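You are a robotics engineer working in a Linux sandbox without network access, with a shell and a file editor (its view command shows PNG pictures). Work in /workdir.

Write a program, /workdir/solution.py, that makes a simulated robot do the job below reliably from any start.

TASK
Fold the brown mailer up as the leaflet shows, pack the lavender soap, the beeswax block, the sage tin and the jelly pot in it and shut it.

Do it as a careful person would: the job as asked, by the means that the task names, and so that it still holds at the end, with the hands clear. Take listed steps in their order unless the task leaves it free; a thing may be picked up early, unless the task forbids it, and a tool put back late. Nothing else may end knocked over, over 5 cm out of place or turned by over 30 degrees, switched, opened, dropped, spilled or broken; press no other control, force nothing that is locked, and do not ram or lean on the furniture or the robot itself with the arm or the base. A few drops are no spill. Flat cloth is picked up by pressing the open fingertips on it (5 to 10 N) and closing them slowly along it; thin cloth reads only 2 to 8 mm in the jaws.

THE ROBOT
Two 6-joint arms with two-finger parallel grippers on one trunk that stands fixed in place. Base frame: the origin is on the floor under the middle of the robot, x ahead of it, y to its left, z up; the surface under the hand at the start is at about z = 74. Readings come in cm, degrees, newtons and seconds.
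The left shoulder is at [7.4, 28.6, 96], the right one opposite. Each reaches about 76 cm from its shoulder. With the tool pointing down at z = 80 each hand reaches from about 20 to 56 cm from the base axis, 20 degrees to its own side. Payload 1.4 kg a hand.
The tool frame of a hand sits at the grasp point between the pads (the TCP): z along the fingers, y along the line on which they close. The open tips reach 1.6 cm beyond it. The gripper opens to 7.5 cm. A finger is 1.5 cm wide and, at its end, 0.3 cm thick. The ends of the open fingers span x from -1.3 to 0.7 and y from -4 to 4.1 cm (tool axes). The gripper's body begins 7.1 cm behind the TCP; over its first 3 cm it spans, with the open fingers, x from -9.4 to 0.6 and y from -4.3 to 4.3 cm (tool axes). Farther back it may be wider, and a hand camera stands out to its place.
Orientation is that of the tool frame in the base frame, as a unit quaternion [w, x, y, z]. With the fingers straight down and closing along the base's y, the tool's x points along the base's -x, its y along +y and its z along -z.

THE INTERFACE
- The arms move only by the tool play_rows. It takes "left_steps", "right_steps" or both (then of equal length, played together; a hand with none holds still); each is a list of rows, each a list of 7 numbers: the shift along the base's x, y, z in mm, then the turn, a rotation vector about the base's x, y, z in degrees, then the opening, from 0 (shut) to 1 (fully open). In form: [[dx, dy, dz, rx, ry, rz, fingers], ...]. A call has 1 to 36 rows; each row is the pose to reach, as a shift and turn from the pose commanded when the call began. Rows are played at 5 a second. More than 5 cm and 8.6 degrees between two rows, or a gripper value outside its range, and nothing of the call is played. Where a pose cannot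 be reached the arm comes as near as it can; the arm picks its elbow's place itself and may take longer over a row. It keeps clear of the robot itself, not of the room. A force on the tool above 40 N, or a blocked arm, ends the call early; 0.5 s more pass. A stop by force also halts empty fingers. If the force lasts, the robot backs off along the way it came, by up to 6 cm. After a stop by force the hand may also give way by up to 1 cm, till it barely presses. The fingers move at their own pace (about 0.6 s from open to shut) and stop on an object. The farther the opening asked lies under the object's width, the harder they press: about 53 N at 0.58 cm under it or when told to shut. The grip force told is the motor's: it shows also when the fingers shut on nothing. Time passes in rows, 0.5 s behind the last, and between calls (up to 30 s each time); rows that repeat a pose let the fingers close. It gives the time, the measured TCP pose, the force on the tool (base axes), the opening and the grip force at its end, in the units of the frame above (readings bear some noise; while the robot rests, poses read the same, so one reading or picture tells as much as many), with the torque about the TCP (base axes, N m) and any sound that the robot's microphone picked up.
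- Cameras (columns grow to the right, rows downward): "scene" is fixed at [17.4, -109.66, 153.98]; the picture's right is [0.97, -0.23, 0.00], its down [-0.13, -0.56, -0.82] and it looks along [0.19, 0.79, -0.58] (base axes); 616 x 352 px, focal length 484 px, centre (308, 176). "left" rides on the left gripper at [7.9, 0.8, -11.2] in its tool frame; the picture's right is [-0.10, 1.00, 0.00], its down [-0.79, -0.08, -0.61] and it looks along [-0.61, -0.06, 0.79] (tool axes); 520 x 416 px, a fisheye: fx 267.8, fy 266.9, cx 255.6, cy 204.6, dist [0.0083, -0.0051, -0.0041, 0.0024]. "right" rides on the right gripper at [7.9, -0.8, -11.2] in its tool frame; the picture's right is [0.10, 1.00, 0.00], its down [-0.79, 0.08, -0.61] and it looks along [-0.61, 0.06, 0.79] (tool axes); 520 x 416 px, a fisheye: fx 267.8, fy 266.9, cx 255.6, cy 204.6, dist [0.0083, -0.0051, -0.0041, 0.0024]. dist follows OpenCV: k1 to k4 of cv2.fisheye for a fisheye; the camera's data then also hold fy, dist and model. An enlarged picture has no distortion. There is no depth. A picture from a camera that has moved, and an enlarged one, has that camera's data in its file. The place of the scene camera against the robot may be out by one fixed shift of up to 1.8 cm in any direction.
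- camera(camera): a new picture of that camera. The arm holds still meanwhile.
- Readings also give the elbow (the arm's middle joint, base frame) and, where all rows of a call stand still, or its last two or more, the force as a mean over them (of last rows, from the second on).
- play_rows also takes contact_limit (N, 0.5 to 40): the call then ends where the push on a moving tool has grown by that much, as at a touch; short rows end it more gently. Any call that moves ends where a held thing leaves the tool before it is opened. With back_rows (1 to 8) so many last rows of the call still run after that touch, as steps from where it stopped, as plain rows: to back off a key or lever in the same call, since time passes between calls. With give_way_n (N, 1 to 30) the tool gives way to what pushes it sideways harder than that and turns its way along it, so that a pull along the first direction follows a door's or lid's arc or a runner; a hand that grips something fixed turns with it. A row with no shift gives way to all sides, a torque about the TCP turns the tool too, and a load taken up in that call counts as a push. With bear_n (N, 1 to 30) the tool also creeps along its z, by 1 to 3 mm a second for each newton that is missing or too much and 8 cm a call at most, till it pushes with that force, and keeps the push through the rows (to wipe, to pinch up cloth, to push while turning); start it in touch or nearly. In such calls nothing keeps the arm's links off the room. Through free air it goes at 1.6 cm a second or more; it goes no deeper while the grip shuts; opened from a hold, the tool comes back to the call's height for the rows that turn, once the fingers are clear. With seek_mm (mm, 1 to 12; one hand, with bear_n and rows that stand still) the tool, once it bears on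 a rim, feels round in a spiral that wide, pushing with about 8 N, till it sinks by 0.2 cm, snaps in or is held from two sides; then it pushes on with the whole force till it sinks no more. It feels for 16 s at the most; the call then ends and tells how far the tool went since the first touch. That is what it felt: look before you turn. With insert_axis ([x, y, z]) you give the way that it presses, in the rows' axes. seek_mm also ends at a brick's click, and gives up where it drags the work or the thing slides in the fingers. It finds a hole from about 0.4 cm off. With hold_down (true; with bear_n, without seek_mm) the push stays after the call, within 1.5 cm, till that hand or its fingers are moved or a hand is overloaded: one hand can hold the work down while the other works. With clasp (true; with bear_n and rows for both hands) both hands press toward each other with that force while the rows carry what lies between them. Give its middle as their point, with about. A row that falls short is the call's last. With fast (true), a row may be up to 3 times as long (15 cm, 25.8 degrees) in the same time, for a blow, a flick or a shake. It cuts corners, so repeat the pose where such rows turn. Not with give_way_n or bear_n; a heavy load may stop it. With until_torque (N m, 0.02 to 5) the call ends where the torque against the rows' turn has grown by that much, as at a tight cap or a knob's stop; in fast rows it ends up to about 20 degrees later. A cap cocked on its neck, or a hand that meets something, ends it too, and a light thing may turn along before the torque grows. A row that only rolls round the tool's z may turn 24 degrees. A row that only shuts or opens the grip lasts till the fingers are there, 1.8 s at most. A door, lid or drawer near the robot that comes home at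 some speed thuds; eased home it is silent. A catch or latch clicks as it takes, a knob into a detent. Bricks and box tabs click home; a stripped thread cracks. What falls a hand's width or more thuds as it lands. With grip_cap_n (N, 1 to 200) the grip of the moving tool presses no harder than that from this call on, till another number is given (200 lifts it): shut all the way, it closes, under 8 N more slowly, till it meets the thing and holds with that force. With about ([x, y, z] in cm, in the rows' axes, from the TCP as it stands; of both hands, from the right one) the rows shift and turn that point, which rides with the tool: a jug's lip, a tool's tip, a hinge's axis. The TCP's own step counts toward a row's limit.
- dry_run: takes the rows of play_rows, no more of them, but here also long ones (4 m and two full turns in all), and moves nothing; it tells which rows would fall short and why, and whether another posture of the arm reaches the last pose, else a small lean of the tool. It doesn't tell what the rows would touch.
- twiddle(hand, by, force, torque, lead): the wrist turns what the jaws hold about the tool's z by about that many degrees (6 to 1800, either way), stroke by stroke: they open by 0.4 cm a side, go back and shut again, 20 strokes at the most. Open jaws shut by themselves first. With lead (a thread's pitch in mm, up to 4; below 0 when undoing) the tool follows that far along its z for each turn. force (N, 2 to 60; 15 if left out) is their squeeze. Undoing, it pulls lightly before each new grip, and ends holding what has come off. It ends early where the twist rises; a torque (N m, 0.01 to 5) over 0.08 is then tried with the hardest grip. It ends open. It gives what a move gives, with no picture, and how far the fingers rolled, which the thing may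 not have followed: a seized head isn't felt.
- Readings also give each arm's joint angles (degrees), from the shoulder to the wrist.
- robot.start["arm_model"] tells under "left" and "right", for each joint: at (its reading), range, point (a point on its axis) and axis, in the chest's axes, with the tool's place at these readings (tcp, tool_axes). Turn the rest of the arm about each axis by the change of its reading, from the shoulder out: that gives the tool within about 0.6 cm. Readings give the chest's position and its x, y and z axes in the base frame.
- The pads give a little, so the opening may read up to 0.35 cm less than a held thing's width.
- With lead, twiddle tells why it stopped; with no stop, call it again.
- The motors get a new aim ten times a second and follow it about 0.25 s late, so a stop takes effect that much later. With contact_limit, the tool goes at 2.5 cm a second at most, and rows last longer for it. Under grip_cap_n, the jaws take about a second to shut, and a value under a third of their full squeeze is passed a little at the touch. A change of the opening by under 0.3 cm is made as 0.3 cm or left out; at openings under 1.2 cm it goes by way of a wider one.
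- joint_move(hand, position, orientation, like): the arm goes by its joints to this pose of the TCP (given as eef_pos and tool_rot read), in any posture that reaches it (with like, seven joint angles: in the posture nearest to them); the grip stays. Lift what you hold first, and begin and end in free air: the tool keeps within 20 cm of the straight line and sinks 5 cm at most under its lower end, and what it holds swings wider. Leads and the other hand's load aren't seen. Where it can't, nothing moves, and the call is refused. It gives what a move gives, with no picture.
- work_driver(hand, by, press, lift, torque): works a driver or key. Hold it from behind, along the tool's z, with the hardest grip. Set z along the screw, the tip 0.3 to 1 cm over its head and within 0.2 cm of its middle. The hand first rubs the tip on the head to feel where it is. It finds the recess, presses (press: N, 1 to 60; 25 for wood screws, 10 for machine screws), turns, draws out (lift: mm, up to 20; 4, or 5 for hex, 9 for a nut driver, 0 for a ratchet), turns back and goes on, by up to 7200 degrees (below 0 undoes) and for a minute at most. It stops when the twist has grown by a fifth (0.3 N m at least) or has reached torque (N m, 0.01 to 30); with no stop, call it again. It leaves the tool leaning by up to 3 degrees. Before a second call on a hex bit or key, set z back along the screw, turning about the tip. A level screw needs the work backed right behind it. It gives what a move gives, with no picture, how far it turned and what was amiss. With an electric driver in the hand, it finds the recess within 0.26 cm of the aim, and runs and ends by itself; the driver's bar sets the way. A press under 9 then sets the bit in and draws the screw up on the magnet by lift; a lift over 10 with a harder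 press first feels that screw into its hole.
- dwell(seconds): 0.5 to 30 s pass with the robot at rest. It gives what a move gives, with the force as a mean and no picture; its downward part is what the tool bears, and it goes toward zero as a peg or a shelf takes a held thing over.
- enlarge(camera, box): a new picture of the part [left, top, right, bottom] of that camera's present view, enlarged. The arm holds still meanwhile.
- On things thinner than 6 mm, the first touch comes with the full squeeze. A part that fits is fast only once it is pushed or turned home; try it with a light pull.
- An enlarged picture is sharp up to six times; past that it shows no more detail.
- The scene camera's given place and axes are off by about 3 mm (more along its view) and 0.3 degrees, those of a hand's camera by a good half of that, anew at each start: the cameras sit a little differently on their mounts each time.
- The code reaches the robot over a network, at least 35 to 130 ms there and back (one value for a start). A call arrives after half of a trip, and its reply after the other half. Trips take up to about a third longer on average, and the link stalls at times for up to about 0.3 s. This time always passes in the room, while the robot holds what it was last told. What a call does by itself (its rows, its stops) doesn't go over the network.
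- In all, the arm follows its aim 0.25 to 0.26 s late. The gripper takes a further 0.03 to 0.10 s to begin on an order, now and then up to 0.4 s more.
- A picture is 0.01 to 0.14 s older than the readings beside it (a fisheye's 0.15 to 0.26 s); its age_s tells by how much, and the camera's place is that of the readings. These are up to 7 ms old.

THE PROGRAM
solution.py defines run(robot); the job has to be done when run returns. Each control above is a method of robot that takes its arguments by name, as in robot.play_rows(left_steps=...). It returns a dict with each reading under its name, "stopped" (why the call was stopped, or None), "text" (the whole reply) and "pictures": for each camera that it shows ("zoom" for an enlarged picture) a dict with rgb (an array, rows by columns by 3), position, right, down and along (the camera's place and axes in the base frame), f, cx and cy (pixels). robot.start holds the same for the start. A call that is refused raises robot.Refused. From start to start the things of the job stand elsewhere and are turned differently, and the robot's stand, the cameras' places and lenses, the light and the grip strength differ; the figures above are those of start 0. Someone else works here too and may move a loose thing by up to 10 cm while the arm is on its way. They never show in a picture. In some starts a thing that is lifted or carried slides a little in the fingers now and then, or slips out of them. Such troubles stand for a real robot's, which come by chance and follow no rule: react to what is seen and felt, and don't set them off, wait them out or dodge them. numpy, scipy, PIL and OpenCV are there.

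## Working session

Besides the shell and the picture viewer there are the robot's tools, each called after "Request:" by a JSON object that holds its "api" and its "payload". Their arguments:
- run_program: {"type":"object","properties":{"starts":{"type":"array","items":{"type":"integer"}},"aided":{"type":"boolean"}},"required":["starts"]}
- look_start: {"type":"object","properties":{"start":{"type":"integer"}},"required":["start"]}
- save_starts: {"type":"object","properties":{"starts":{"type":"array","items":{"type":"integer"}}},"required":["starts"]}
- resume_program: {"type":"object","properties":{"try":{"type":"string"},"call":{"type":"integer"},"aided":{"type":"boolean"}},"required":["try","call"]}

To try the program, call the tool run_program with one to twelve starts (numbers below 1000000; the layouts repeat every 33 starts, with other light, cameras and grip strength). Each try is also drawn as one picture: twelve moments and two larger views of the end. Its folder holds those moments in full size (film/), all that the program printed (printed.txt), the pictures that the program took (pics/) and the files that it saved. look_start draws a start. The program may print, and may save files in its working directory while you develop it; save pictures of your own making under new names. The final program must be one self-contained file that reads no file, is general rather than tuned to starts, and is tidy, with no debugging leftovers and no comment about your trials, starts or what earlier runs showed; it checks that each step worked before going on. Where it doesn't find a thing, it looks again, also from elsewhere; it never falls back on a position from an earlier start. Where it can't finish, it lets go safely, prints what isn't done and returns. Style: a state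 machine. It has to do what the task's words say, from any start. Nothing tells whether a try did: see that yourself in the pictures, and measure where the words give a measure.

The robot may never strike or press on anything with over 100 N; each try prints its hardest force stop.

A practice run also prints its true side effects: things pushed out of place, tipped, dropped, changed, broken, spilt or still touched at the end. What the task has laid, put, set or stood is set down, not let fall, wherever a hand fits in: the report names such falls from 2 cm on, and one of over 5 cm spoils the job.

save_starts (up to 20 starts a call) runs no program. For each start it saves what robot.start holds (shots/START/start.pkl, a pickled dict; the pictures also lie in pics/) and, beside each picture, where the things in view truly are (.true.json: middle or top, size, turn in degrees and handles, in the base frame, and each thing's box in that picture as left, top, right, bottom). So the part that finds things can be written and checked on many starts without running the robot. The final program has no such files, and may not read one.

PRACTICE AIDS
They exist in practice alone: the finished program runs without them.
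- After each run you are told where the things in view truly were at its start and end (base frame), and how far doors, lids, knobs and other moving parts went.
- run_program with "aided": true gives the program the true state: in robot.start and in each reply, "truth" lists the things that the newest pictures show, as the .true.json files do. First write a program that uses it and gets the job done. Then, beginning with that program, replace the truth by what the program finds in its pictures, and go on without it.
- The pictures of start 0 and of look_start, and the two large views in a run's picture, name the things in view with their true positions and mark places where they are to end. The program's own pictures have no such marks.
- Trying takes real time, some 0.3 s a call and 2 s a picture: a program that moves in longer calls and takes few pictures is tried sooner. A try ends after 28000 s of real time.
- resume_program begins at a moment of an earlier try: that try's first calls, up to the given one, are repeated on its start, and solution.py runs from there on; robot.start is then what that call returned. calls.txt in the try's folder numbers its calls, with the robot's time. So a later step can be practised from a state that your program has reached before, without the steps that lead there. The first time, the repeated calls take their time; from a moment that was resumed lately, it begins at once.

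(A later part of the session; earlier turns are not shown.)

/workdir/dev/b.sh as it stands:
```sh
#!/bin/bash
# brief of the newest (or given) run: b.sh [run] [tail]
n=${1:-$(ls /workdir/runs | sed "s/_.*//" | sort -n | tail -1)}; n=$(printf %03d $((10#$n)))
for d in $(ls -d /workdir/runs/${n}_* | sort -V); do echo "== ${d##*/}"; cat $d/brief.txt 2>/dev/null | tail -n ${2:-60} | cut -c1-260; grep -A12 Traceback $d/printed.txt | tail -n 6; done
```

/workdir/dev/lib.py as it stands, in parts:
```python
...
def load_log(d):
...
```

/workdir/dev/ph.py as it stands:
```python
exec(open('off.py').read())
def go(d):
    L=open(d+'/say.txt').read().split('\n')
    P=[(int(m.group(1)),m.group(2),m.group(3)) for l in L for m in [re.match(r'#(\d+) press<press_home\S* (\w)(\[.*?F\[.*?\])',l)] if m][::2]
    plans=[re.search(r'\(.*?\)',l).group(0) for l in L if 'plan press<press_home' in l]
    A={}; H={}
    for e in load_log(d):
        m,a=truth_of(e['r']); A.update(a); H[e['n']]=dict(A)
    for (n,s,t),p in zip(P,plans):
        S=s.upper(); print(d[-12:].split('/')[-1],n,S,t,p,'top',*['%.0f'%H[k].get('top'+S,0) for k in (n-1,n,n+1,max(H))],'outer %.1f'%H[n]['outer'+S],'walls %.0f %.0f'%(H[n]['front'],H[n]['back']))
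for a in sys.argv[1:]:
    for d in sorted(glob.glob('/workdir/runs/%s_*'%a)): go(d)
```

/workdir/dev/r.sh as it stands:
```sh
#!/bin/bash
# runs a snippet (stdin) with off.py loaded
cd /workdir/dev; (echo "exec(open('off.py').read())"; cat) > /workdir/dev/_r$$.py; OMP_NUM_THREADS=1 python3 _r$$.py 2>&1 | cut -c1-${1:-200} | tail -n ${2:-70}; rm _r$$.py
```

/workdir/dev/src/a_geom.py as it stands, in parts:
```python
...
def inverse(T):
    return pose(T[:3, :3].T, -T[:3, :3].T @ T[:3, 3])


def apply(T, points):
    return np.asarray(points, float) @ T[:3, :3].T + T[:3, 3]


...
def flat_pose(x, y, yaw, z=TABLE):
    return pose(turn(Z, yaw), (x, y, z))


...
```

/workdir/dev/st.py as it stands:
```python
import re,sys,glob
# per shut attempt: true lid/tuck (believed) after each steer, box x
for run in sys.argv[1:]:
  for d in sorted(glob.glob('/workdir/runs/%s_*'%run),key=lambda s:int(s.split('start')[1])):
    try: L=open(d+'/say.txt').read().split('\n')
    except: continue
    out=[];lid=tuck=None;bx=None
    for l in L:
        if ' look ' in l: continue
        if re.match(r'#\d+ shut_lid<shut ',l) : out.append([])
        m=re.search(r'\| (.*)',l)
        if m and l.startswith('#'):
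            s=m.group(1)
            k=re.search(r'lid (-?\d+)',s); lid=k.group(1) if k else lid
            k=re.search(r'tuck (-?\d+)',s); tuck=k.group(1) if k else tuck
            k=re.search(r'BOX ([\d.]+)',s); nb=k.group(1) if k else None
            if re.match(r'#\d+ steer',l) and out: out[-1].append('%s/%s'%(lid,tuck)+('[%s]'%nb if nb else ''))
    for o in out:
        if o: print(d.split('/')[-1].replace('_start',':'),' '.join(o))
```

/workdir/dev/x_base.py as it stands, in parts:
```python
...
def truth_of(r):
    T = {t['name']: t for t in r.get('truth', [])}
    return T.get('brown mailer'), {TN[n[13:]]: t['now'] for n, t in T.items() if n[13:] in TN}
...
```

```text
truly, at the start (base frame, cm): brown mailer middle [38.3, -3.9, 74.1], turned -80.0 degrees; lavender soap middle [63.2, -33.5, 75.2], turned -49.0 degrees; brown mailer inside top [38.7, -3.8, 74.3], turned -80.0 degrees; beeswax block middle [42.6, 20.0, 75.0], turned 148.0 degrees; sage tin middle [62.8, 19.5, 75.2], turned -131.0 degrees; jelly pot middle [54.3, -28.9, 75.9], turned 155.0 degrees; brown mailer right inner wall middle [41.9, -23.5, 74.1], turned to 0.0 degrees (shut 90.0, open 0.0); brown mailer right front ear middle [31.5, -17.6, 74.1], turned to -0.0 degrees (shut 90.0, open 0.0); brown mailer right wall top middle [41.2, -20.1, 74.1], turned to 0.0 degrees (shut 90.0, open 0.0); brown mailer left inner wall middle [34.7, 15.7, 74.1], turned to 0.0 degrees (shut 90.0, open 0.0); brown mailer right outer wall middle [40.6, -16.7, 74.1], turned to 0.0 degrees (shut 90.0, open 0.0); brown mailer left wall top middle [35.3, 12.3, 74.1], turned to 0.0 degrees (shut 90.0, open 0.0)
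truly, at the end (base frame, cm): brown mailer middle [39.0, -0.8, 74.1], turned -95.0 degrees; brown mailer right wall top middle [38.2, -10.3, 80.4], turned to 93.2 degrees (shut 90.0, open 0.0); brown mailer left wall top middle [39.8, 8.7, 80.4], turned to 92.6 degrees (shut 90.0, open 0.0); brown mailer right outer wall middle [38.2, -10.7, 77.3], turned to 89.6 degrees (shut 90.0, open 0.0); brown mailer right inner wall middle [38.2, -9.9, 77.3], turned to 86.1 degrees (shut 90.0, open 0.0); brown mailer left outer wall middle [39.8, 9.0, 77.3], turned to 89.6 degrees (shut 90.0, open 0.0); brown mailer left inner wall middle [39.8, 8.3, 77.3], turned to 86.7 degrees (shut 90.0, open 0.0); brown mailer left lid wing middle [39.8, 7.8, 77.9], turned to 91.8 degrees (shut 90.0, open 0.0); brown mailer lid middle [39.0, -0.8, 80.2], turned to 91.0 degrees (shut 90.0, open 0.0); brown mailer front wall middle [32.8, -0.3, 77.3], turned to 89.2 degrees (shut 90.0, open 0.0); brown mailer back wall middle [45.1, -1.3, 77.3], turned to 91.2 degrees (shut 90.0, open 0.0)
truly, parts that move: brown mailer right inner wall turns from 90 (shut) to 0 (open) degrees: 0 at the start, 0 to 111.2 on the way, 86.1 at the end; brown mailer right front ear turns from 90 (shut) to 0 (open) degrees: -0 at the start, -27.8 to 163.6 on the way, 89.6 at the end; brown mailer right wall top turns from 90 (shut) to 0 (open) degrees: 0 at the start, 0 to 95.2 on the way, 93.2 at the end; brown mailer left inner wall turns from 90 (shut) to 0 (open) degrees: 0 at the start, 0 to 111.5 on the way, 86.7 at the end; brown mailer right outer wall turns from 90 (shut) to 0 (open) degrees: 0 at the start, 0 to 90.4 on the way, 89.6 at the end; brown mailer left wall top turns from 90 (shut) to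 0 (open) degrees: 0 at the start, 0 to 93.7 on the way, 92.6 at the end; brown mailer left outer wall turns from 90 (shut) to 0 (open) degrees: 0 at the start, -2.1 to 90.4 on the way, 89.6 at the end; brown mailer left front ear turns from 90 (shut) to 0 (open) degrees: -0 at the start, -27.8 to 151.2 on the way, 89.5 at the end
shut: the lid does not come down with its flap folded under

start 22: the program ran to its end; ended at 1969 s after 896 calls; force stops 0; side effects: none; picture: runs/106_start22/film.png
truly, at the start (base frame, cm): brown mailer middle [39.9, 3.7, 74.1], turned -105.0 degrees; lavender soap middle [46.3, -19.2, 75.2], turned -64.0 degrees; brown mailer inside top [40.2, 3.6, 74.3], turned -105.0 degrees; beeswax block middle [35.1, 43.0, 75.0], turned -112.0 degrees; sage tin middle [68.4, 22.0, 75.2], turned 178.0 degrees; jelly pot middle [59.5, -24.0, 75.9], turned 101.0 degrees; brown mailer right wall top middle [35.6, -12.2, 74.1], turned to 0.0 degrees (shut 90.0, open 0.0); brown mailer right inner wall middle [34.7, -15.5, 74.1], turned to 0.0 degrees (shut 90.0, open 0.0); brown mailer right outer wall middle [36.5, -8.9, 74.1], turned to 0.0 degrees (shut 90.0, open 0.0); brown mailer right front ear middle [27.8, -5.7, 74.1], turned to -0.0 degrees (shut 90.0, open 0.0); brown mailer left front ear middle [34.2, 17.9, 74.1], turned to -0.0 degrees (shut 90.0, open 0.0); brown mailer right back ear middle [45.5, -10.5, 74.1], turned to 0.0 degrees (shut 90.0, open 0.0); brown mailer front wall middle [30.9, 6.1, 74.1], turned to 0.0 degrees (shut 90.0, open 0.0); brown mailer left outer wall middle [43.2, 16.3, 74.1], turned to 0.0 degrees (shut 90.0, open 0.0); brown mailer left wall top middle [44.1, 19.6, 74.1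], turned to 0.0 degrees (shut 90.0, open 0.0); brown mailer left inner wall middle [45.0, 22.9, 74.1], turned to 0.0 degrees (shut 90.0, open 0.0)
truly, at the end (base frame, cm): brown mailer middle [39.0, -0.3, 74.1], turned -92.0 degrees; brown mailer left wall top middle [39.4, 9.3, 80.4], turned to 93.0 degrees (shut 90.0, open 0.0); brown mailer right wall top middle [38.7, -9.8, 80.5], turned to 82.5 degrees (shut 90.0, open 0.0); brown mailer left outer wall middle [39.4, 9.6, 77.3], turned to 89.6 degrees (shut 90.0, open 0.0); brown mailer right outer wall middle [38.7, -10.1, 77.3], turned to 89.6 degrees (shut 90.0, open 0.0); brown mailer left inner wall middle [39.4, 8.9, 77.3], turned to 86.3 degrees (shut 90.0, open 0.0); brown mailer left lid wing middle [39.4, 8.2, 77.9], turned to 95.0 degrees (shut 90.0, open 0.0); brown mailer right inner wall middle [38.7, -9.4, 77.4], turned to 96.8 degrees (shut 90.0, open 0.0); brown mailer lid middle [39.1, -0.3, 80.2], turned to 91.0 degrees (shut 90.0, open 0.0); brown mailer front wall middle [32.9, 0.0, 77.3], turned to 89.2 degrees (shut 90.0, open 0.0); brown mailer back wall middle [45.1, -0.5, 77.3], turned to 91.2 degrees (shut 90.0, open 0.0)
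truly, parts that move: brown mailer right wall top turns from 90 (shut) to 0 (open) degrees: 0 at the start, 0 to 92.1 on the way, 82.5 at the end; brown mailer right inner wall turns from 90 (shut) to 0 (open) degrees: 0 at the start, 0 to 111.3 on the way, 96.8 at the end; brown mailer right outer wall turns from 90 (shut) to 0 (open) degrees: 0 at the start, -2.4 to 90.5 on the way, 89.6 at the end; brown mailer right front ear turns from 90 (shut) to 0 (open) degrees: -0 at the start, -38.6 to 150.6 on the way, 89.5 at the end; brown mailer left front ear turns from 90 (shut) to 0 (open) degrees: -0 at the start, -38.6 to 152.9 on the way, 89.5 at the end; brown mailer right back ear turns from 90 (shut) to 0 (open) degrees: 0 at the start, -17.4 to 148.3 on the way, 89.6 at the end; brown mailer front wall turns from 90 (shut) to 0 (open) degrees: 0 at the start, 0 to 150.8 on the way, 89.2 at the end; brown mailer left outer wall turns from 90 (shut) to 0 (open) degrees: 0 at the start, 0 to 90.4 on the way, 89.6 at the end
pack: the left hand did not get to [40.3 -0.  83.8]
pack: the beeswax block is not in the fingers
shut: the lid does not come down with its flap folded under

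start 24: the program ran to its end; ended at 1925 s after 919 calls; force stops 0; side effects: none; picture: runs/106_start24/film.png
truly, at the start (base frame, cm): brown mailer middle [32.3, -7.1, 74.1], turned -105.0 degrees; lavender soap middle [50.0, -34.2, 75.2], turned -73.0 degrees; brown mailer inside top [32.6, -7.2, 74.3], turned -105.0 degrees; beeswax block middle [52.1, 13.0, 75.0], turned -91.0 degrees; sage tin middle [30.9, 20.8, 75.2], turned 70.0 degrees; jelly pot middle [40.8, -39.5, 75.9], turned -67.0 degrees; brown mailer left front ear middle [26.7, 7.1, 74.1], turned to -0.0 degrees (shut 90.0, open 0.0); brown mailer left outer wall middle [35.7, 5.4, 74.1], turned to 0.0 degrees (shut 90.0, open 0.0); brown mailer front wall middle [23.3, -4.6, 74.1], turned to 0.0 degrees (shut 90.0, open 0.0); brown mailer left wall top middle [36.6, 8.8, 74.1], turned to 0.0 degrees (shut 90.0, open 0.0); brown mailer left inner wall middle [37.5, 12.1, 74.1], turned to 0.0 degrees (shut 90.0, open 0.0); brown mailer right wall top middle [27.9, -23.0, 74.1], turned to 0.0 degrees (shut 90.0, open 0.0); brown mailer right outer wall middle [28.8, -19.6, 74.1], turned to 0.0 degrees (shut 90.0, open 0.0); brown mailer right back ear middle [37.8, -21.3, 74.1], turned to 0.0 degrees (shut 90.0, open 0.0); brown mailer right inner wall middle [27.0, -26.3, 74.1], turned to 0.0 degrees (shut 90.0, open 0.0); brown mailer left back ear middle [44.4, 2.3, 74.1], turned to 0.0 degrees (shut 90.0, open 0.0)
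truly, at the end (base frame, cm): brown mailer middle [36.8, 0.2, 74.1], turned -85.0 degrees; brown mailer right wall top middle [37.6, -9.3, 80.4], turned to 92.7 degrees (shut 90.0, open 0.0); brown mailer left wall top middle [35.9, 9.7, 80.4], turned to 93.8 degrees (shut 90.0, open 0.0); brown mailer right outer wall middle [37.6, -9.6, 77.3], turned to 89.6 degrees (shut 90.0, open 0.0); brown mailer left outer wall middle [35.9, 10.0, 77.3], turned to 89.6 degrees (shut 90.0, open 0.0); brown mailer right inner wall middle [37.5, -8.9, 77.3], turned to 86.7 degrees (shut 90.0, open 0.0); brown mailer right lid wing middle [37.5, -8.4, 77.9], turned to 91.8 degrees (shut 90.0, open 0.0); brown mailer left lid wing middle [36.0, 8.8, 77.9], turned to 90.6 degrees (shut 90.0, open 0.0); brown mailer left inner wall middle [36.0, 9.3, 77.3], turned to 85.6 degrees (shut 90.0, open 0.0); brown mailer lid middle [36.8, 0.2, 80.2], turned to 91.0 degrees (shut 90.0, open 0.0); brown mailer front wall middle [30.6, -0.4, 77.3], turned to 89.2 degrees (shut 90.0, open 0.0); brown mailer back wall middle [42.8, 0.7, 77.3], turned to 91.2 degrees (shut 90.0, open 0.0)
truly, parts that move: brown mailer left front ear turns from 90 (shut) to 0 (open) degrees: -0 at the start, -26.5 to 153.5 on the way, 89.5 at the end; brown mailer left outer wall turns from 90 (shut) to 0 (open) degrees: 0 at the start, -0.1 to 90.3 on the way, 89.6 at the end; brown mailer front wall turns from 90 (shut) to 0 (open) degrees: 0 at the start, 0 to 147.3 on the way, 89.2 at the end; brown mailer left wall top turns from 90 (shut) to 0 (open) degrees: 0 at the start, 0 to 94.9 on the way, 93.8 at the end; brown mailer left inner wall turns from 90 (shut) to 0 (open) degrees: 0 at the start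, 0 to 102.7 on the way, 85.6 at the end; brown mailer right wall top turns from 90 (shut) to 0 (open) degrees: 0 at the start, 0 to 92.7 on the way, 92.7 at the end; brown mailer right outer wall turns from 90 (shut) to 0 (open) degrees: 0 at the start, 0 to 90.4 on the way, 89.6 at the end; brown mailer right back ear turns from 90 (shut) to 0 (open) degrees: 0 at the start, -18.5 to 155.7 on the way, 89.6 at the end
shut: the lid does not come down with its flap folded under

start 26: the program ran to its end; ended at 1931 s after 933 calls; force stops 0; side effects: none; picture: runs/106_start26/film.png
truly, at the start (base frame, cm): brown mailer middle [42.7, 3.5, 74.1], turned -118.0 degrees; lavender soap middle [61.7, -20.2, 75.2], turned 170.0 degrees; brown mailer inside top [43.0, 3.3, 74.3], turned -118.0 degrees; beeswax block middle [41.4, 27.5, 75.0], turned 12.0 degrees; sage tin middle [57.8, 32.9, 75.2], turned 81.0 degrees; jelly pot middle [47.3, -32.4, 75.9], turned -141.0 degrees; brown mailer left front ear middle [40.3, 18.6, 74.1], turned to -0.0 degrees (shut 90.0, open 0.0); brown mailer right wall top middle [35.0, -11.1, 74.1], turned to 0.0 degrees (shut 90.0, open 0.0); brown mailer right inner wall middle [33.4, -14.1, 74.1], turned to 0.0 degrees (shut 90.0, open 0.0); brown mailer right outer wall middle [36.6, -8.0, 74.1], turned to 0.0 degrees (shut 90.0, open 0.0); brown mailer right front ear middle [28.9, -3.0, 74.1], turned to -0.0 degrees (shut 90.0, open 0.0); brown mailer front wall middle [34.5, 7.9, 74.1], turned to 0.0 degrees (shut 90.0, open 0.0); brown mailer left outer wall middle [48.8, 15.0, 74.1], turned to 0.0 degrees (shut 90.0, open 0.0); brown mailer left wall top middle [50.4, 18.1, 74.1], turned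 to 0.0 degrees (shut 90.0, open 0.0); brown mailer right back ear middle [45.1, -11.6, 74.1], turned to 0.0 degrees (shut 90.0, open 0.0); brown mailer left inner wall middle [52.0, 21.1, 74.1], turned to 0.0 degrees (shut 90.0, open 0.0)
truly, at the end (base frame, cm): brown mailer middle [39.2, 0.5, 74.1], turned -86.0 degrees; brown mailer left wall top middle [38.6, 10.0, 80.4], turned to 93.1 degrees (shut 90.0, open 0.0); brown mailer right wall top middle [39.9, -9.0, 80.4], turned to 94.1 degrees (shut 90.0, open 0.0); brown mailer left outer wall middle [38.6, 10.4, 77.3], turned to 89.6 degrees (shut 90.0, open 0.0); brown mailer left lid wing middle [38.7, 9.2, 78.0], turned to 90.8 degrees (shut 90.0, open 0.0); brown mailer left inner wall middle [38.6, 9.6, 77.3], turned to 86.3 degrees (shut 90.0, open 0.0); brown mailer right outer wall middle [39.9, -9.3, 77.3], turned to 89.6 degrees (shut 90.0, open 0.0); brown mailer right lid wing middle [39.8, -8.1, 78.0], turned to 91.8 degrees (shut 90.0, open 0.0); brown mailer right inner wall middle [39.9, -8.6, 77.3], turned to 85.2 degrees (shut 90.0, open 0.0); brown mailer lid middle [39.3, 0.5, 80.3], turned to 90.4 degrees (shut 90.0, open 0.0); brown mailer front wall middle [33.1, 0.1, 77.3], turned to 89.4 degrees (shut 90.0, open 0.0); brown mailer back wall middle [45.3, 0.9, 77.3], turned to 91.0 degrees (shut 90.0, open 0.0)
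truly, parts that move: brown mailer left front ear turns from 90 (shut) to 0 (open) degrees: -0 at the start, -27.8 to 148.3 on the way, 89.5 at the end; brown mailer right wall top turns from 90 (shut) to 0 (open) degrees: 0 at the start, 0 to 94.8 on the way, 94.1 at the end; brown mailer right inner wall turns from 90 (shut) to 0 (open) degrees: 0 at the start, 0 to 101.1 on the way, 85.2 at the end; brown mailer right outer wall turns from 90 (shut) to 0 (open) degrees: 0 at the start, -2.1 to 90.4 on the way, 89.6 at the end; brown mailer right front ear turns from 90 (shut) to 0 (open) degrees: -0 at the start, -27.8 to 161 on the way, 89.5 at the end; brown mailer front wall turns from 90 (shut) to 0 (open) degrees: 0 at the start, 0 to 148.3 on the way, 89.4 at the end; brown mailer left outer wall turns from 90 (shut) to 0 (open) degrees: 0 at the start, 0 to 90.4 on the way, 89.6 at the end; brown mailer left wall top turns from 90 (shut) to 0 (open) degrees: 0 at the start, 0 to 94.9 on the way, 93.1 at the end
pack: the jelly pot is not where it was
shut: the lid does not come down with its flap folded under

start 27: the program ran to its end; ended at 1899 s after 868 calls; force stops 0; side effects: none; picture: runs/106_start27/film.png
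truly, at the start (base frame, cm): brown mailer middle [32.3, 0.7, 74.1], turned -101.0 degrees; lavender soap middle [44.3, -35.4, 75.2], turned -164.0 degrees; brown mailer inside top [32.7, 0.6, 74.3], turned -101.0 degrees; beeswax block middle [51.8, 25.1, 75.0], turned -120.0 degrees; sage tin middle [35.3, 31.7, 75.2], turned 155.0 degrees; jelly pot middle [64.8, -23.0, 75.9], turned -119.0 degrees; brown mailer left inner wall middle [36.2, 20.2, 74.1], turned to 0.0 degrees (shut 90.0, open 0.0); brown mailer left wall top middle [35.5, 16.9, 74.1], turned to 0.0 degrees (shut 90.0, open 0.0); brown mailer left outer wall middle [34.8, 13.5, 74.1], turned to 0.0 degrees (shut 90.0, open 0.0); brown mailer left back ear middle [43.7, 10.9, 74.1], turned to 0.0 degrees (shut 90.0, open 0.0); brown mailer left front ear middle [25.7, 14.5, 74.1], turned to -0.0 degrees (shut 90.0, open 0.0); brown mailer right outer wall middle [29.8, -12.0, 74.1], turned to 0.0 degrees (shut 90.0, open 0.0); brown mailer right wall top middle [29.1, -15.5, 74.1], turned to 0.0 degrees (shut 90.0, open 0.0); brown mailer right inner wall middle [28.4, -18.8, 74.1], turned to 0.0 degrees (shut 90.0, open 0.0); brown mailer right back ear middle [38.9, -13.1, 74.1], turned to 0.0 degrees (shut 90.0, open 0.0); brown mailer left lid wing middle [52.6, 7.9, 74.1], turned to 0.0 degrees (shut 90.0, open 0.0)
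truly, at the end (base frame, cm): brown mailer right wall top middle [39.2, -10.5, 80.4], turned to 92.5 degrees (shut 90.0, open 0.0); brown mailer right outer wall middle [39.1, -10.8, 77.3], turned to 89.6 degrees (shut 90.0, open 0.0); brown mailer left wall top middle [40.9, 8.5, 80.4], turned to 93.7 degrees (shut 90.0, open 0.0); brown mailer right inner wall middle [39.2, -10.1, 77.3], turned to 86.8 degrees (shut 90.0, open 0.0); brown mailer left outer wall middle [40.9, 8.8, 77.3], turned to 89.6 degrees (shut 90.0, open 0.0); brown mailer left inner wall middle [40.8, 8.1, 77.3], turned to 85.7 degrees (shut 90.0, open 0.0); brown mailer lid middle [40.0, -1.0, 80.2], turned to 91.1 degrees (shut 90.0, open 0.0); brown mailer front wall middle [33.8, -0.4, 77.3], turned to 89.3 degrees (shut 90.0, open 0.0); brown mailer tuck flap middle [34.1, -0.5, 77.2], turned to 88.5 degrees (shut 90.0, open 0.0); brown mailer back wall middle [46.1, -1.5, 77.3], turned to 91.1 degrees (shut 90.0, open 0.0)
truly, parts that move: brown mailer left inner wall turns from 90 (shut) to 0 (open) degrees: 0 at the start, 0 to 102 on the way, 85.7 at the end; brown mailer left wall top turns from 90 (shut) to 0 (open) degrees: 0 at the start, 0 to 94.8 on the way, 93.7 at the end; brown mailer left outer wall turns from 90 (shut) to 0 (open) degrees: 0 at the start, -0.1 to 90.3 on the way, 89.6 at the end; brown mailer left back ear turns from 90 (shut) to 0 (open) degrees: 0 at the start, -24.6 to 142.7 on the way, 89.6 at the end; brown mailer left front ear turns from 90 (shut) to 0 (open) degrees: -0 at the start, -27.8 to 155.3 on the way, 89.5 at the end; brown mailer right outer wall turns from 90 (shut) to 0 (open) degrees: 0 at the start, 0 to 90.3 on the way, 89.6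 at the end; brown mailer right wall top turns from 90 (shut) to 0 (open) degrees: 0 at the start, 0 to 94.9 on the way, 92.5 at the end; brown mailer right inner wall turns from 90 (shut) to 0 (open) degrees: 0 at the start, 0 to 110.5 on the way, 86.8 at the end
pack: the left hand did not get to [38.2 -5.3 84.3]
pack: the sage tin is not in the fingers
shut: the lid does not come down with its flap folded under

start 28: the program ran to its end; ended at 1865 s after 822 calls; force stops 0; side effects: none; picture: runs/106_start28/film.png
truly, at the start (base frame, cm): brown mailer middle [32.5, 0.7, 74.1], turned -106.0 degrees; lavender soap middle [49.4, -32.4, 75.2], turned -115.0 degrees; brown mailer inside top [32.9, 0.5, 74.3], turned -106.0 degrees; beeswax block middle [49.5, 25.7, 75.0], turned 119.0 degrees; sage tin middle [23.2, 34.0, 75.2], turned 112.0 degrees; jelly pot middle [65.0, -25.7, 75.9], turned -113.0 degrees; brown mailer right outer wall middle [28.9, -11.8, 74.1], turned to 0.0 degrees (shut 90.0, open 0.0); brown mailer right wall top middle [27.9, -15.2, 74.1], turned to 0.0 degrees (shut 90.0, open 0.0); brown mailer right back ear middle [37.9, -13.7, 74.1], turned to 0.0 degrees (shut 90.0, open 0.0); brown mailer right inner wall middle [26.9, -18.4, 74.1], turned to 0.0 degrees (shut 90.0, open 0.0); brown mailer right front ear middle [20.3, -8.5, 74.1], turned to -0.0 degrees (shut 90.0, open 0.0); brown mailer back wall middle [41.5, -2.0, 74.1], turned to -0.0 degrees (shut 90.0, open 0.0); brown mailer front wall middle [23.6, 3.3, 74.1], turned to 0.0 degrees (shut 90.0, open 0.0); brown mailer right lid wing middle [47.2, -15.2, 74.1], turned to 0.0 degrees (shut 90.0, open 0.0); brown mailer left front ear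 middle [27.2, 15.0, 74.1], turned to -0.0 degrees (shut 90.0, open 0.0); brown mailer left outer wall middle [36.2, 13.1, 74.1], turned to 0.0 degrees (shut 90.0, open 0.0)
truly, at the end (base frame, cm): brown mailer middle [39.4, -0.1, 74.1], turned -91.0 degrees; brown mailer right wall top middle [39.2, -9.6, 80.4], turned to 91.6 degrees (shut 90.0, open 0.0); brown mailer left wall top middle [39.7, 9.5, 80.4], turned to 92.9 degrees (shut 90.0, open 0.0); brown mailer right outer wall middle [39.2, -9.9, 77.3], turned to 89.6 degrees (shut 90.0, open 0.0); brown mailer left outer wall middle [39.7, 9.8, 77.3], turned to 89.6 degrees (shut 90.0, open 0.0); brown mailer right inner wall middle [39.2, -9.2, 77.3], turned to 87.8 degrees (shut 90.0, open 0.0); brown mailer left lid wing middle [39.7, 8.6, 77.9], turned to 90.7 degrees (shut 90.0, open 0.0); brown mailer left inner wall middle [39.7, 9.1, 77.3], turned to 86.5 degrees (shut 90.0, open 0.0); brown mailer lid middle [39.5, -0.1, 80.2], turned to 91.0 degrees (shut 90.0, open 0.0); brown mailer front wall middle [33.2, 0.1, 77.3], turned to 89.2 degrees (shut 90.0, open 0.0); brown mailer back wall middle [45.5, -0.2, 77.3], turned to 91.2 degrees (shut 90.0, open 0.0)
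truly, parts that move: brown mailer right outer wall turns from 90 (shut) to 0 (open) degrees: 0 at the start, 0 to 90.4 on the way, 89.6 at the end; brown mailer right wall top turns from 90 (shut) to 0 (open) degrees: 0 at the start, 0 to 94.2 on the way, 91.6 at the end; brown mailer right back ear turns from 90 (shut) to 0 (open) degrees: 0 at the start, -19.7 to 151.1 on the way, 89.6 at the end; brown mailer right inner wall turns from 90 (shut) to 0 (open) degrees: 0 at the start, 0 to 110.9 on the way, 87.8 at the end; brown mailer right front ear turns from 90 (shut) to 0 (open) degrees: -0 at the start, -27.8 to 163 on the way, 89.5 at the end; brown mailer back wall turns from 90 (shut) to 0 (open) degrees: -0 at the start, -0 to 91.2 on the way, 91.2 at the end; brown mailer front wall turns from 90 (shut) to 0 (open) degrees: 0 at the start, 0 to 148.2 on the way, 89.2 at the end; brown mailer right lid wing turns from 90 (shut) to 0 (open) degrees: 0 at the start, -2.6 to 149.8 on the way, 89.5 at the end
clear: the beeswax block is not where it was
shut: the lid does not come down with its flap folded under

start 30: the program ran to its end; ended at 1901 s after 848 calls; force stops 0; side effects: none; picture: runs/106_start30/film.png
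truly, at the start (base frame, cm): brown mailer middle [33.5, 4.6, 74.1], turned -99.0 degrees; lavender soap middle [48.5, -18.0, 75.2], turned 79.0 degrees; brown mailer inside top [33.9, 4.5, 74.3], turned -99.0 degrees; beeswax block middle [26.9, 44.0, 75.0], turned -53.0 degrees; sage tin middle [56.1, 32.1, 75.2], turned 174.0 degrees; jelly pot middle [57.1, -14.0, 75.9], turned 31.0 degrees; brown mailer left wall top middle [35.9, 20.9, 74.1], turned to 0.0 degrees (shut 90.0, open 0.0); brown mailer left inner wall middle [36.4, 24.3, 74.1], turned to 0.0 degrees (shut 90.0, open 0.0); brown mailer left outer wall middle [35.4, 17.4, 74.1], turned to 0.0 degrees (shut 90.0, open 0.0); brown mailer left back ear middle [44.4, 15.3, 74.1], turned to 0.0 degrees (shut 90.0, open 0.0); brown mailer left front ear middle [26.2, 18.1, 74.1], turned to -0.0 degrees (shut 90.0, open 0.0); brown mailer right front ear middle [22.6, -6.2, 74.1], turned to -0.0 degrees (shut 90.0, open 0.0); brown mailer right outer wall middle [31.6, -8.3, 74.1], turned to 0.0 degrees (shut 90.0, open 0.0); brown mailer right wall top middle [31.0, -11.7, 74.1], turned to 0.0 degrees (shut 90.0, open 0.0); brown mailer front wall middle [24.3, 6.0, 74.1], turned to 0.0 degrees (shut 90.0, open 0.0); brown mailer right inner wall middle [30.5, -15.1, 74.1], turned to 0.0 degrees (shut 90.0, open 0.0)
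truly, at the end (base frame, cm): brown mailer left wall top middle [39.9, 10.6, 80.5], turned to 88.4 degrees (shut 90.0, open 0.0); brown mailer right wall top middle [40.6, -8.4, 80.4], turned to 92.9 degrees (shut 90.0, open 0.0); brown mailer left outer wall middle [39.9, 10.9, 77.3], turned to 89.6 degrees (shut 90.0, open 0.0); brown mailer left inner wall middle [39.9, 10.2, 77.4], turned to 91.0 degrees (shut 90.0, open 0.0); brown mailer right outer wall middle [40.6, -8.8, 77.3], turned to 89.6 degrees (shut 90.0, open 0.0); brown mailer right inner wall middle [40.6, -8.0, 77.3], turned to 86.5 degrees (shut 90.0, open 0.0); brown mailer lid middle [40.3, 1.1, 80.2], turned to 91.0 degrees (shut 90.0, open 0.0); brown mailer front wall middle [34.1, 0.9, 77.3], turned to 89.2 degrees (shut 90.0, open 0.0); brown mailer tuck flap middle [34.4, 0.9, 77.2], turned to 88.6 degrees (shut 90.0, open 0.0); brown mailer back wall middle [46.3, 1.3, 77.3], turned to 91.2 degrees (shut 90.0, open 0.0)
truly, parts that move: brown mailer left wall top turns from 90 (shut) to 0 (open) degrees: 0 at the start, 0 to 91.3 on the way, 88.4 at the end; brown mailer left inner wall turns from 90 (shut) to 0 (open) degrees: 0 at the start, 0 to 108 on the way, 91 at the end; brown mailer left outer wall turns from 90 (shut) to 0 (open) degrees: 0 at the start, -0.2 to 90.3 on the way, 89.6 at the end; brown mailer left back ear turns from 90 (shut) to 0 (open) degrees: 0 at the start, -18.6 to 151.7 on the way, 89.6 at the end; brown mailer left front ear turns from 90 (shut) to 0 (open) degrees: -0 at the start, -27.8 to 163.5 on the way, 89.5 at the end; brown mailer right front ear turns from 90 (shut) to 0 (open) degrees: -0 at the start, -27.8 to 150 on the way, 89.5 at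 the end; brown mailer right outer wall turns from 90 (shut) to 0 (open) degrees: 0 at the start, 0 to 90.4 on the way, 89.6 at the end; brown mailer right wall top turns from 90 (shut) to 0 (open) degrees: 0 at the start, 0 to 93.4 on the way, 92.9 at the end
shut: the lid does not come down with its flap folded under

start 43: the program ran to its end; ended at 1885 s after 845 calls; force stops 0; side effects: none; picture: runs/106_start43/film.png
truly, at the start (base frame, cm): brown mailer middle [35.2, 4.5, 74.1], turned -119.0 degrees; lavender soap middle [59.9, -21.8, 75.2], turned 106.0 degrees; brown mailer inside top [35.6, 4.3, 74.3], turned -119.0 degrees; beeswax block middle [53.8, 28.5, 75.0], turned 67.0 degrees; sage tin middle [23.4, 25.3, 75.2], turned 151.0 degrees; jelly pot middle [25.3, -32.3, 75.9], turned -128.0 degrees; brown mailer left front ear middle [33.0, 19.6, 74.1], turned to -0.0 degrees (shut 90.0, open 0.0); brown mailer left outer wall middle [41.4, 15.9, 74.1], turned to 0.0 degrees (shut 90.0, open 0.0); brown mailer left wall top middle [43.1, 18.9, 74.1], turned to 0.0 degrees (shut 90.0, open 0.0); brown mailer left inner wall middle [44.7, 22.0, 74.1], turned to 0.0 degrees (shut 90.0, open 0.0); brown mailer front wall middle [27.1, 8.9, 74.1], turned to 0.0 degrees (shut 90.0, open 0.0); brown mailer right wall top middle [27.3, -10.0, 74.1], turned to 0.0 degrees (shut 90.0, open 0.0); brown mailer right outer wall middle [29.0, -7.0, 74.1], turned to 0.0 degrees (shut 90.0, open 0.0); brown mailer left back ear middle [49.1, 10.8, 74.1], turned to 0.0 degrees (shut 90.0, open 0.0); brown mailer right inner wall middle [25.7, -13.0, 74.1], turned to 0.0 degrees (shut 90.0, open 0.0); brown mailer right front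 ear middle [21.3, -1.9, 74.1], turned to -0.0 degrees (shut 90.0, open 0.0)
truly, at the end (base frame, cm): brown mailer middle [38.5, 0.1, 74.1], turned -92.0 degrees; brown mailer left wall top middle [38.8, 9.6, 80.4], turned to 92.5 degrees (shut 90.0, open 0.0); brown mailer right wall top middle [38.3, -9.4, 80.4], turned to 93.4 degrees (shut 90.0, open 0.0); brown mailer left front ear middle [35.3, 9.7, 77.2], turned to 89.5 degrees (shut 90.0, open 0.0); brown mailer left outer wall middle [38.8, 10.0, 77.3], turned to 89.6 degrees (shut 90.0, open 0.0); brown mailer right outer wall middle [38.3, -9.7, 77.3], turned to 89.6 degrees (shut 90.0, open 0.0); brown mailer left inner wall middle [38.8, 9.3, 77.3], turned to 86.8 degrees (shut 90.0, open 0.0); brown mailer left lid wing middle [38.8, 8.8, 77.9], turned to 91.2 degrees (shut 90.0, open 0.0); brown mailer right inner wall middle [38.3, -9.0, 77.3], turned to 85.9 degrees (shut 90.0, open 0.0); brown mailer lid middle [38.6, 0.1, 80.2], turned to 91.4 degrees (shut 90.0, open 0.0); brown mailer front wall middle [32.3, 0.3, 77.3], turned to 89.6 degrees (shut 90.0, open 0.0); brown mailer tuck flap middle [32.6, 0.3, 77.2], turned to 88.2 degrees (shut 90.0, open 0.0)
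truly, parts that move: brown mailer left front ear turns from 90 (shut) to 0 (open) degrees: -0 at the start, -25.6 to 148.6 on the way, 89.5 at the end; brown mailer left outer wall turns from 90 (shut) to 0 (open) degrees: 0 at the start, -0.1 to 90.4 on the way, 89.6 at the end; brown mailer left wall top turns from 90 (shut) to 0 (open) degrees: 0 at the start, 0 to 94.9 on the way, 92.5 at the end; brown mailer left inner wall turns from 90 (shut) to 0 (open) degrees: 0 at the start, 0 to 107.7 on the way, 86.8 at the end; brown mailer front wall turns from 90 (shut) to 0 (open) degrees: 0 at the start, 0 to 147 on the way, 89.6 at the end; brown mailer right wall top turns from 90 (shut) to 0 (open) degrees: 0 at the start, 0 to 94.8 on the way, 93.4 at the end; brown mailer right outer wall turns from 90 (shut) to 0 (open) degrees: 0 at the start, 0 to 90.4 on the way, 89.6 at the end; brown mailer left back ear turns from 90 (shut) to 0 (open) degrees: 0 at the start, -24.5 to 150.3 on the way, 89.6 at the end
shut: the lid does not come down with its flap folded under

start 44: the program ran to its end; ended at 1942 s after 881 calls; force stops 0; side effects: none; picture: runs/106_start44/film.png
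truly, at the start (base frame, cm): brown mailer middle [44.4, 5.7, 74.1], turned -55.0 degrees; lavender soap middle [58.8, -24.7, 75.2], turned 170.0 degrees; brown mailer inside top [44.7, 5.9, 74.3], turned -55.0 degrees; beeswax block middle [42.5, 31.4, 75.0], turned -110.0 degrees; sage tin middle [32.6, 31.6, 75.2], turned 131.0 degrees; jelly pot middle [50.2, -31.7, 75.9], turned -18.0 degrees; brown mailer left inner wall middle [32.9, 22.0, 74.1], turned to 0.0 degrees (shut 90.0, open 0.0); brown mailer left wall top middle [34.9, 19.2, 74.1], turned to 0.0 degrees (shut 90.0, open 0.0); brown mailer left outer wall middle [36.9, 16.3, 74.1], turned to 0.0 degrees (shut 90.0, open 0.0); brown mailer left back ear middle [44.8, 21.0, 74.1], turned to 0.0 degrees (shut 90.0, open 0.0); brown mailer left front ear middle [29.8, 10.4, 74.1], turned to -0.0 degrees (shut 90.0, open 0.0); brown mailer left lid wing middle [53.2, 25.4, 74.1], turned to 0.0 degrees (shut 90.0, open 0.0); brown mailer back wall middle [52.0, 11.0, 74.1], turned to -0.0 degrees (shut 90.0, open 0.0); brown mailer front wall middle [36.8, 0.4, 74.1], turned to 0.0 degrees (shut 90.0, open 0.0); brown mailer lid middle [59.4, 16.3, 74.1], turned to -0.0 degrees (shut 90.0, open 0.0); brown mailer right outer wall middle [51.8, -4.9, 74.1], turned to 0.0 degrees (shut 90.0, open 0.0)
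truly, at the end (base frame, cm): brown mailer left wall top middle [38.6, 10.4, 80.4], turned to 93.6 degrees (shut 90.0, open 0.0); brown mailer right wall top middle [39.5, -8.6, 80.4], turned to 92.7 degrees (shut 90.0, open 0.0); brown mailer left outer wall middle [38.6, 10.7, 77.3], turned to 89.6 degrees (shut 90.0, open 0.0); brown mailer right outer wall middle [39.6, -8.9, 77.3], turned to 89.6 degrees (shut 90.0, open 0.0); brown mailer left inner wall middle [38.6, 10.0, 77.3], turned to 85.7 degrees (shut 90.0, open 0.0); brown mailer right inner wall middle [39.5, -8.2, 77.3], turned to 86.6 degrees (shut 90.0, open 0.0); brown mailer lid middle [39.1, 0.9, 80.2], turned to 91.0 degrees (shut 90.0, open 0.0); brown mailer front wall middle [32.9, 0.6, 77.3], turned to 89.2 degrees (shut 90.0, open 0.0); brown mailer tuck flap middle [33.2, 0.6, 77.2], turned to 88.6 degrees (shut 90.0, open 0.0); brown mailer back wall middle [45.1, 1.2, 77.3], turned to 91.2 degrees (shut 90.0, open 0.0)
truly, parts that move: brown mailer left inner wall turns from 90 (shut) to 0 (open) degrees: 0 at the start, 0 to 106.8 on the way, 85.7 at the end; brown mailer left wall top turns from 90 (shut) to 0 (open) degrees: 0 at the start, 0 to 94.9 on the way, 93.6 at the end; brown mailer left outer wall turns from 90 (shut) to 0 (open) degrees: 0 at the start, -2.9 to 90.4 on the way, 89.6 at the end; brown mailer left back ear turns from 90 (shut) to 0 (open) degrees: 0 at the start, -21.9 to 151.3 on the way, 89.6 at the end; brown mailer left front ear turns from 90 (shut) to 0 (open) degrees: -0 at the start, -27.8 to 149.8 on the way, 89.5 at the end; brown mailer left lid wing turns from 90 (shut) to 0 (open) degrees: 0 at the start, -3.5 to 153.4 on the way, 91.6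 at the end; brown mailer back wall turns from 90 (shut) to 0 (open) degrees: -0 at the start, -0.1 to 91.4 on the way, 91.2 at the end; brown mailer front wall turns from 90 (shut) to 0 (open) degrees: 0 at the start, 0 to 148.3 on the way, 89.2 at the end
shut: the lid does not come down with its flap folded under
```

```bash
cd /workdir/dev; cp -r src old/src_106; ./r.sh 220 <<'E'
for d in sorted(glob.glob('/workdir/runs/106_*'),key=lambda s:int(s.split('start')[1])):
    G={}; M=None
    for e in load_log(d):
        m,a=truth_of(e['r']); M=m or M
        if m:
            box=flat_pose(*m['centre'][:2],m['yaw']+90)
            for x in e['r'].get('truth',[]):
                if 'mailer' not in x['name'] and 'centre' in x: G[x['name'].split()[-1]]=apply(inverse(box),x['centre']).round(1).tolist()
    print(d.split('/')[-1],G)
E
./b.sh 106 200 | grep "==\|!!" | grep -v "flap folded" | cut -c1-200 | grep -B1 "!!"; OMP_NUM_THREADS=1 python3 ph.py 106 | awk '{print $(NF-8),$(NF-7),$(NF-6),$(NF-5)}' | tr '\n' ';'
```

```text
106_start4 {'soap': [-0.6, 5.4, 1.5], 'block': [0.1, 0.3, 1.3], 'tin': [-2.4, -4.9, 1.5], 'pot': [2.8, -5.2, 2.2]}
106_start8 {'soap': [-0.7, 5.9, 1.5], 'block': [-0.0, 0.7, 1.3], 'tin': [-2.1, -4.4, 1.5], 'pot': [2.8, -5.9, 2.2]}
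106_start18 {'soap': [-0.9, 5.2, 1.5], 'block': [-0.1, 0.1, 1.3], 'tin': [-2.2, -4.8, 1.5], 'pot': [2.7, -5.7, 2.2]}
106_start20 {'soap': [-0.2, 5.6, 1.5], 'block': [-0.5, 0.7, 1.3], 'tin': [-2.2, -4.7, 1.5], 'pot': [2.9, -5.2, 2.2]}
106_start22 {'soap': [-0.3, 5.4, 1.5], 'block': [-0.4, 0.4, 1.3], 'tin': [-2.1, -4.9, 1.5], 'pot': [2.7, -6.3, 2.2]}
106_start24 {'soap': [-0.1, 5.1, 1.5], 'block': [0.7, 0.0, 1.3], 'tin': [-1.8, -5.2, 1.5], 'pot': [3.2, -6.1, 2.2]}
106_start26 {'soap': [-0.7, 5.4, 1.5], 'block': [-0.2, 0.2, 1.3], 'tin': [-2.2, -4.9, 1.5], 'pot': [2.6, -5.4, 2.2]}
106_start27 {'soap': [-0.7, 5.8, 1.5], 'block': [-0.3, 0.6, 1.3], 'tin': [-2.3, -4.5, 1.5], 'pot': [3.8, -4.8, 2.2]}
106_start28 {'soap': [0.0, 5.5, 1.5], 'block': [-0.0, 0.5, 1.3], 'tin': [-2.1, -4.2, 1.5], 'pot': [3.4, -4.1, 2.2]}
106_start30 {'soap': [-0.5, 5.2, 1.5], 'block': [-0.1, 0.3, 1.3], 'tin': [-2.4, -4.7, 1.5], 'pot': [3.0, -5.4, 2.2]}
106_start43 {'soap': [0.2, 4.1, 2.5], 'block': [-0.2, -0.0, 1.3], 'tin': [-2.0, -5.4, 1.5], 'pot': [2.9, -5.4, 2.2]}
106_start44 {'soap': [-0.9, 5.2, 1.5], 'block': [-0.2, 0.0, 1.3], 'tin': [-2.3, -5.3, 1.5], 'pot': [3.0, -5.7, 2.2]}
== 106_start22
#686 pack !! #708 Tro the left hand did not get to [40.3 -0.  83.8] @ bring<set_down<towards_slot | tR 82(b90) iR 97(b90) BLOCK [35.3 22. 75.] err[-0.6 21.5 4.2]
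#708 recover !! #708 Tro the beeswax block is not in the fingers @ check_grip | tR 82(b90) iR 97(b90)
--
== 106_start26
#640 pack !! #646 Tro the jelly pot is not where it was @ spot<take_up<towards_slot | lid -2
== 106_start27
#622 pack !! #638 Tro the left hand did not get to [38.2 -5.3 84.3] @ bring<set_down<towards_slot | TIN [35.2 25.6 75.2] err[-0.4 6.6 0.]
#638 recover !! #638 Tro the sage tin is not in the fingers @ check_grip | 
== 106_start28
#14 clear !! #18 Tro the beeswax block is not where it was @ spot<take_up | 
79 89 88 88;80 92 91 90;80 94 93 93;80 94 93 93;80 80 80 82;80 94 93 93;80 92 92 93;80 95 95 94;79 95 95 94;79 95 95 93;80 95 94 92;80 91 91 94;79 88 88 92;80 95 94 93;80 89 89 88;80 93 93 93;80 92 92 90;79 90 89 93;80 95 94 93;80 95 94 92;79 95 94 93;79 95 94 94;80 91 91 93;80 94 93 93;
```

```bash
cd /workdir/dev && grep -n "SOAP" ../runs/106_start43/say.txt | tail -14 | cut -c1-210; OMP_NUM_THREADS=1 python3 ph.py 106 | grep "start22\|start18\|start30" | cut -c1-160; python3 st.py 106 | cut -c1-130
```

```text
469:#612 TRAVEL right True SOAP [-1.1  4.4  8.7] t5
471:#616 set_down<towards_slot< r[-0.7 4.7 5.7] lag[0.4 0.3 0.4] F[0 -1 0] w4.5 | SOAP [-1.1  4.4  5.9] t5
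472:#619 set_down<towards_slot< r[-0.6 4.6 3.7] lag[0.2 0.4 0.1] F[0 0 0] w4.5 | SOAP [-1.   4.3  3.9] t5
473:#622 set_down<towards_slot< r[-0.6 4.7 1.5] lag[0.3 0.3 -0.1] F[0 0 2] w4.5 | SOAP [-1.   4.4  1.7] t5
474:#623 grip<set_down<towards_ r[-0.6 4.8 1.6] lag[0.3 0.1 -0.1] F[-1 -1 1] w5.1 | SOAP [-1.   4.5  1.5] t0
476:#596 pack | SOAP in[-0.8 4.4 1.5]
489:#652 set_down<towards_slot< l[0.7 -0.5 0.9] lag[-0.3 0.5 -0.1] F[0 0 4] w3.1 | back 89 SOAP [0.  3.4 2.7] t75 BLOCK [-0.4 -0.4  1.4] t1 TIN [-2.3 -5.2  1.5] t0
490:#653 grip<set_down<towards_ l[0.5 -0.3 0.8] lag[-0.2 0.3 -0.] F[0 1 1] w3.9 | SOAP [-0.   3.9  2.7] t79 TIN [-2.3 -5.5  1.5] t0
491:#654 set_down<towards_slot< l[0.2 0. 7.8] lag[0.2 0. 0.5] F[0 1 -2] w4.0 | SOAP [-0.1  3.9  2.5] t90 BLOCK [-0.5 -0.1  1.3] t0
492:#624 pack | SOAP in[0. 3.8 2.5] t90 BLOCK in[-0.4 -0.1 1.3]
550:#720 reach_for<leave_lid<sh r[-2.1 -1.8 19.8] lag[-0.3 0.4 -0.2] F[0 -1 -2] w7.5 | BOX 39.1 -0.7 -6 t0 lid 19 SOAP [-1.5  3.5  2.5] t90 BLOCK [-2.1 -0.4  1.3] t0 TIN [-4.2 -5.8  1.5] t0 POT [ 0.7 -5.9  2.2]
579:#767 haul<keep_on_bench<shu l[-2.6 10.2 4.2] lag[0.3 0. 0.1] F[-2 2 2] w0.9 | BOX 40.0 -0.1 -1 t0 SOAP [0.3 4.8 2.5] t90 BLOCK [0.3 0.8 1.3] t0 TIN [-1.  -4.8  1.5] t0 POT [ 3.8 -4.2  2.3] t0
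627:#818 shut_lid r[-4.2 -1.4 7.4] lag[-1.3 0.1 -1.3] F[-3 0 15] w6.4 | BOX 38.5 0.1 -1 t0 lid 80 tuck 104 SOAP [-1.5  4.3  2.5] t90 BLOCK [-2.1  0.2  1.3] t0 TIN [-3.9 -5.1  1.5] t0 POT [ 0.9 -5.3  2.2] t0
633:#753 shut haul shut_lid | BOX 38.5 0.1 -2 lid 80 tuck 98(b80) SOAP in[0.2 4.1 2.5] t90 err[1.7 0.3 0.9] BLOCK in[-0.2 -0. 1.3] err[2.8 -1. -0.3]
106_start18 428 L [0.5 9.7 5.8] lag[0.8 -0.3 1.1] F[1 0 17] (10 0 c60) top 79 89 88 88 outer 89.6 walls 84 85
106_start18 491 R [0.9 -9.5 6.3] lag[0.4 0.1 0.6] F[-1 0 20] (10 0 c-60) top 80 92 91 90 outer 90.4 walls 89 89
106_start22 416 R [0.6 -9.7 6.1] lag[0.7 0.2 0.7] F[1 -1 20] (10 0 c-60) top 80 80 80 82 outer 89.6 walls 91 85
106_start22 475 L [0.8 10. 6.5] lag[0.5 -0.3 0.4] F[-2 1 23] (20 0 c61) top 80 94 93 93 outer 90.4 walls 90 89
106_start30 423 L [0.3 9.6 5.9] lag[0.8 -0.1 1.] F[1 0 18] (20 0 c80) top 80 89 89 88 outer 89.6 walls 89 85
106_start30 485 R [0.8 -9.5 6.2] lag[0.4 0. 0.6] F[0 1 21] (10 0 c-60) top 80 93 93 93 outer 90.3 walls 89 89
106:4 8/68 14/76 17/89 19/104 17/121 24/135 31/135
106:4 18/90 18/101 15/106 17/110 17/113 29/130 36/132 45/132 52/132 58/132 64/132 64/136
106:8 9/66 14/77 14/87 19/100 19/122 24/133 30/133 43/133 51/133
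106:8 8/90 11/96 13/99 17/107 17/114 24/131[39.8] 33/135 42/135 50/135 56/135 62/135[39.5] 62/135
106:18 8/66 12/77 12/92 15/105 15/120 20/132 27/134 42/134 50/132
106:18 6/90 10/97 10/103 14/109 16/117 23/130 31/134 40/134 48/134 55/134 62/134 62/134
106:20 8/68 14/79 16/88 19/106 19/118 24/132
106:20 14/83 16/102 14/107 14/110 17/115 25/130 32/134 42/134 49/134 56/134 64/134 69/137[40.4]
106:22 8/66 12/78 12/90 15/105 15/119
106:22 10/86 10/95 10/102 13/108 13/115 22/132 29/134 34/134 42/134 46/136[40.3] 57/136 64/134 64/134
106:24 10/64 16/76 16/90 19/105 19/119 24/132 35/136 44/133 51/133
106:24 9/97 12/99 14/99 17/111 17/111 28/128 33/134[39.9] 33/134 37/134[39.6] 44/134[39.2] 51/132[38.8] 54/132[38.0]
106:26 9/65 15/80 15/88 17/105 17/120 24/135 28/138
106:26 16/94 16/106 16/108 16/108 18/116 25/130 33/134 43/134 50/134 56/134 62/134 62/134
106:27 9/65 13/73 16/92 19/104 19/118 24/130
106:27 14/88 14/102 14/106 14/109 17/113 24/124 33/124 43/128 50/128 56/128 62/128 62/134
106:28 9/67 14/77 14/88 19/102 24/115 24/120
106:28 15/79 15/98 15/104 15/107 20/115 25/125 32/125 42/128 50/128 56/128 63/128 63/135
106:30 8/67 14/78 14/87 16/100 18/115 24/129 34/134
106:30 19/91 19/98 19/103 19/108 19/113 27/121 34/126 44/128 52/128 58/128 63/128 63/128
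106:43 8/68 13/80 13/89 19/106 19/117 23/128 27/132 32/132 40/130
106:43 8/89 11/95 11/98 16/105 16/114 24/130 32/134 41/134 48/134 54/134 60/134 60/134
106:44 8/66 13/78 15/89 18/103 18/117 25/133 33/133
106:44 21/93 21/102 18/106 18/106 21/113 27/121 34/125 44/127 52/127 58/127 64/127 66/135
```

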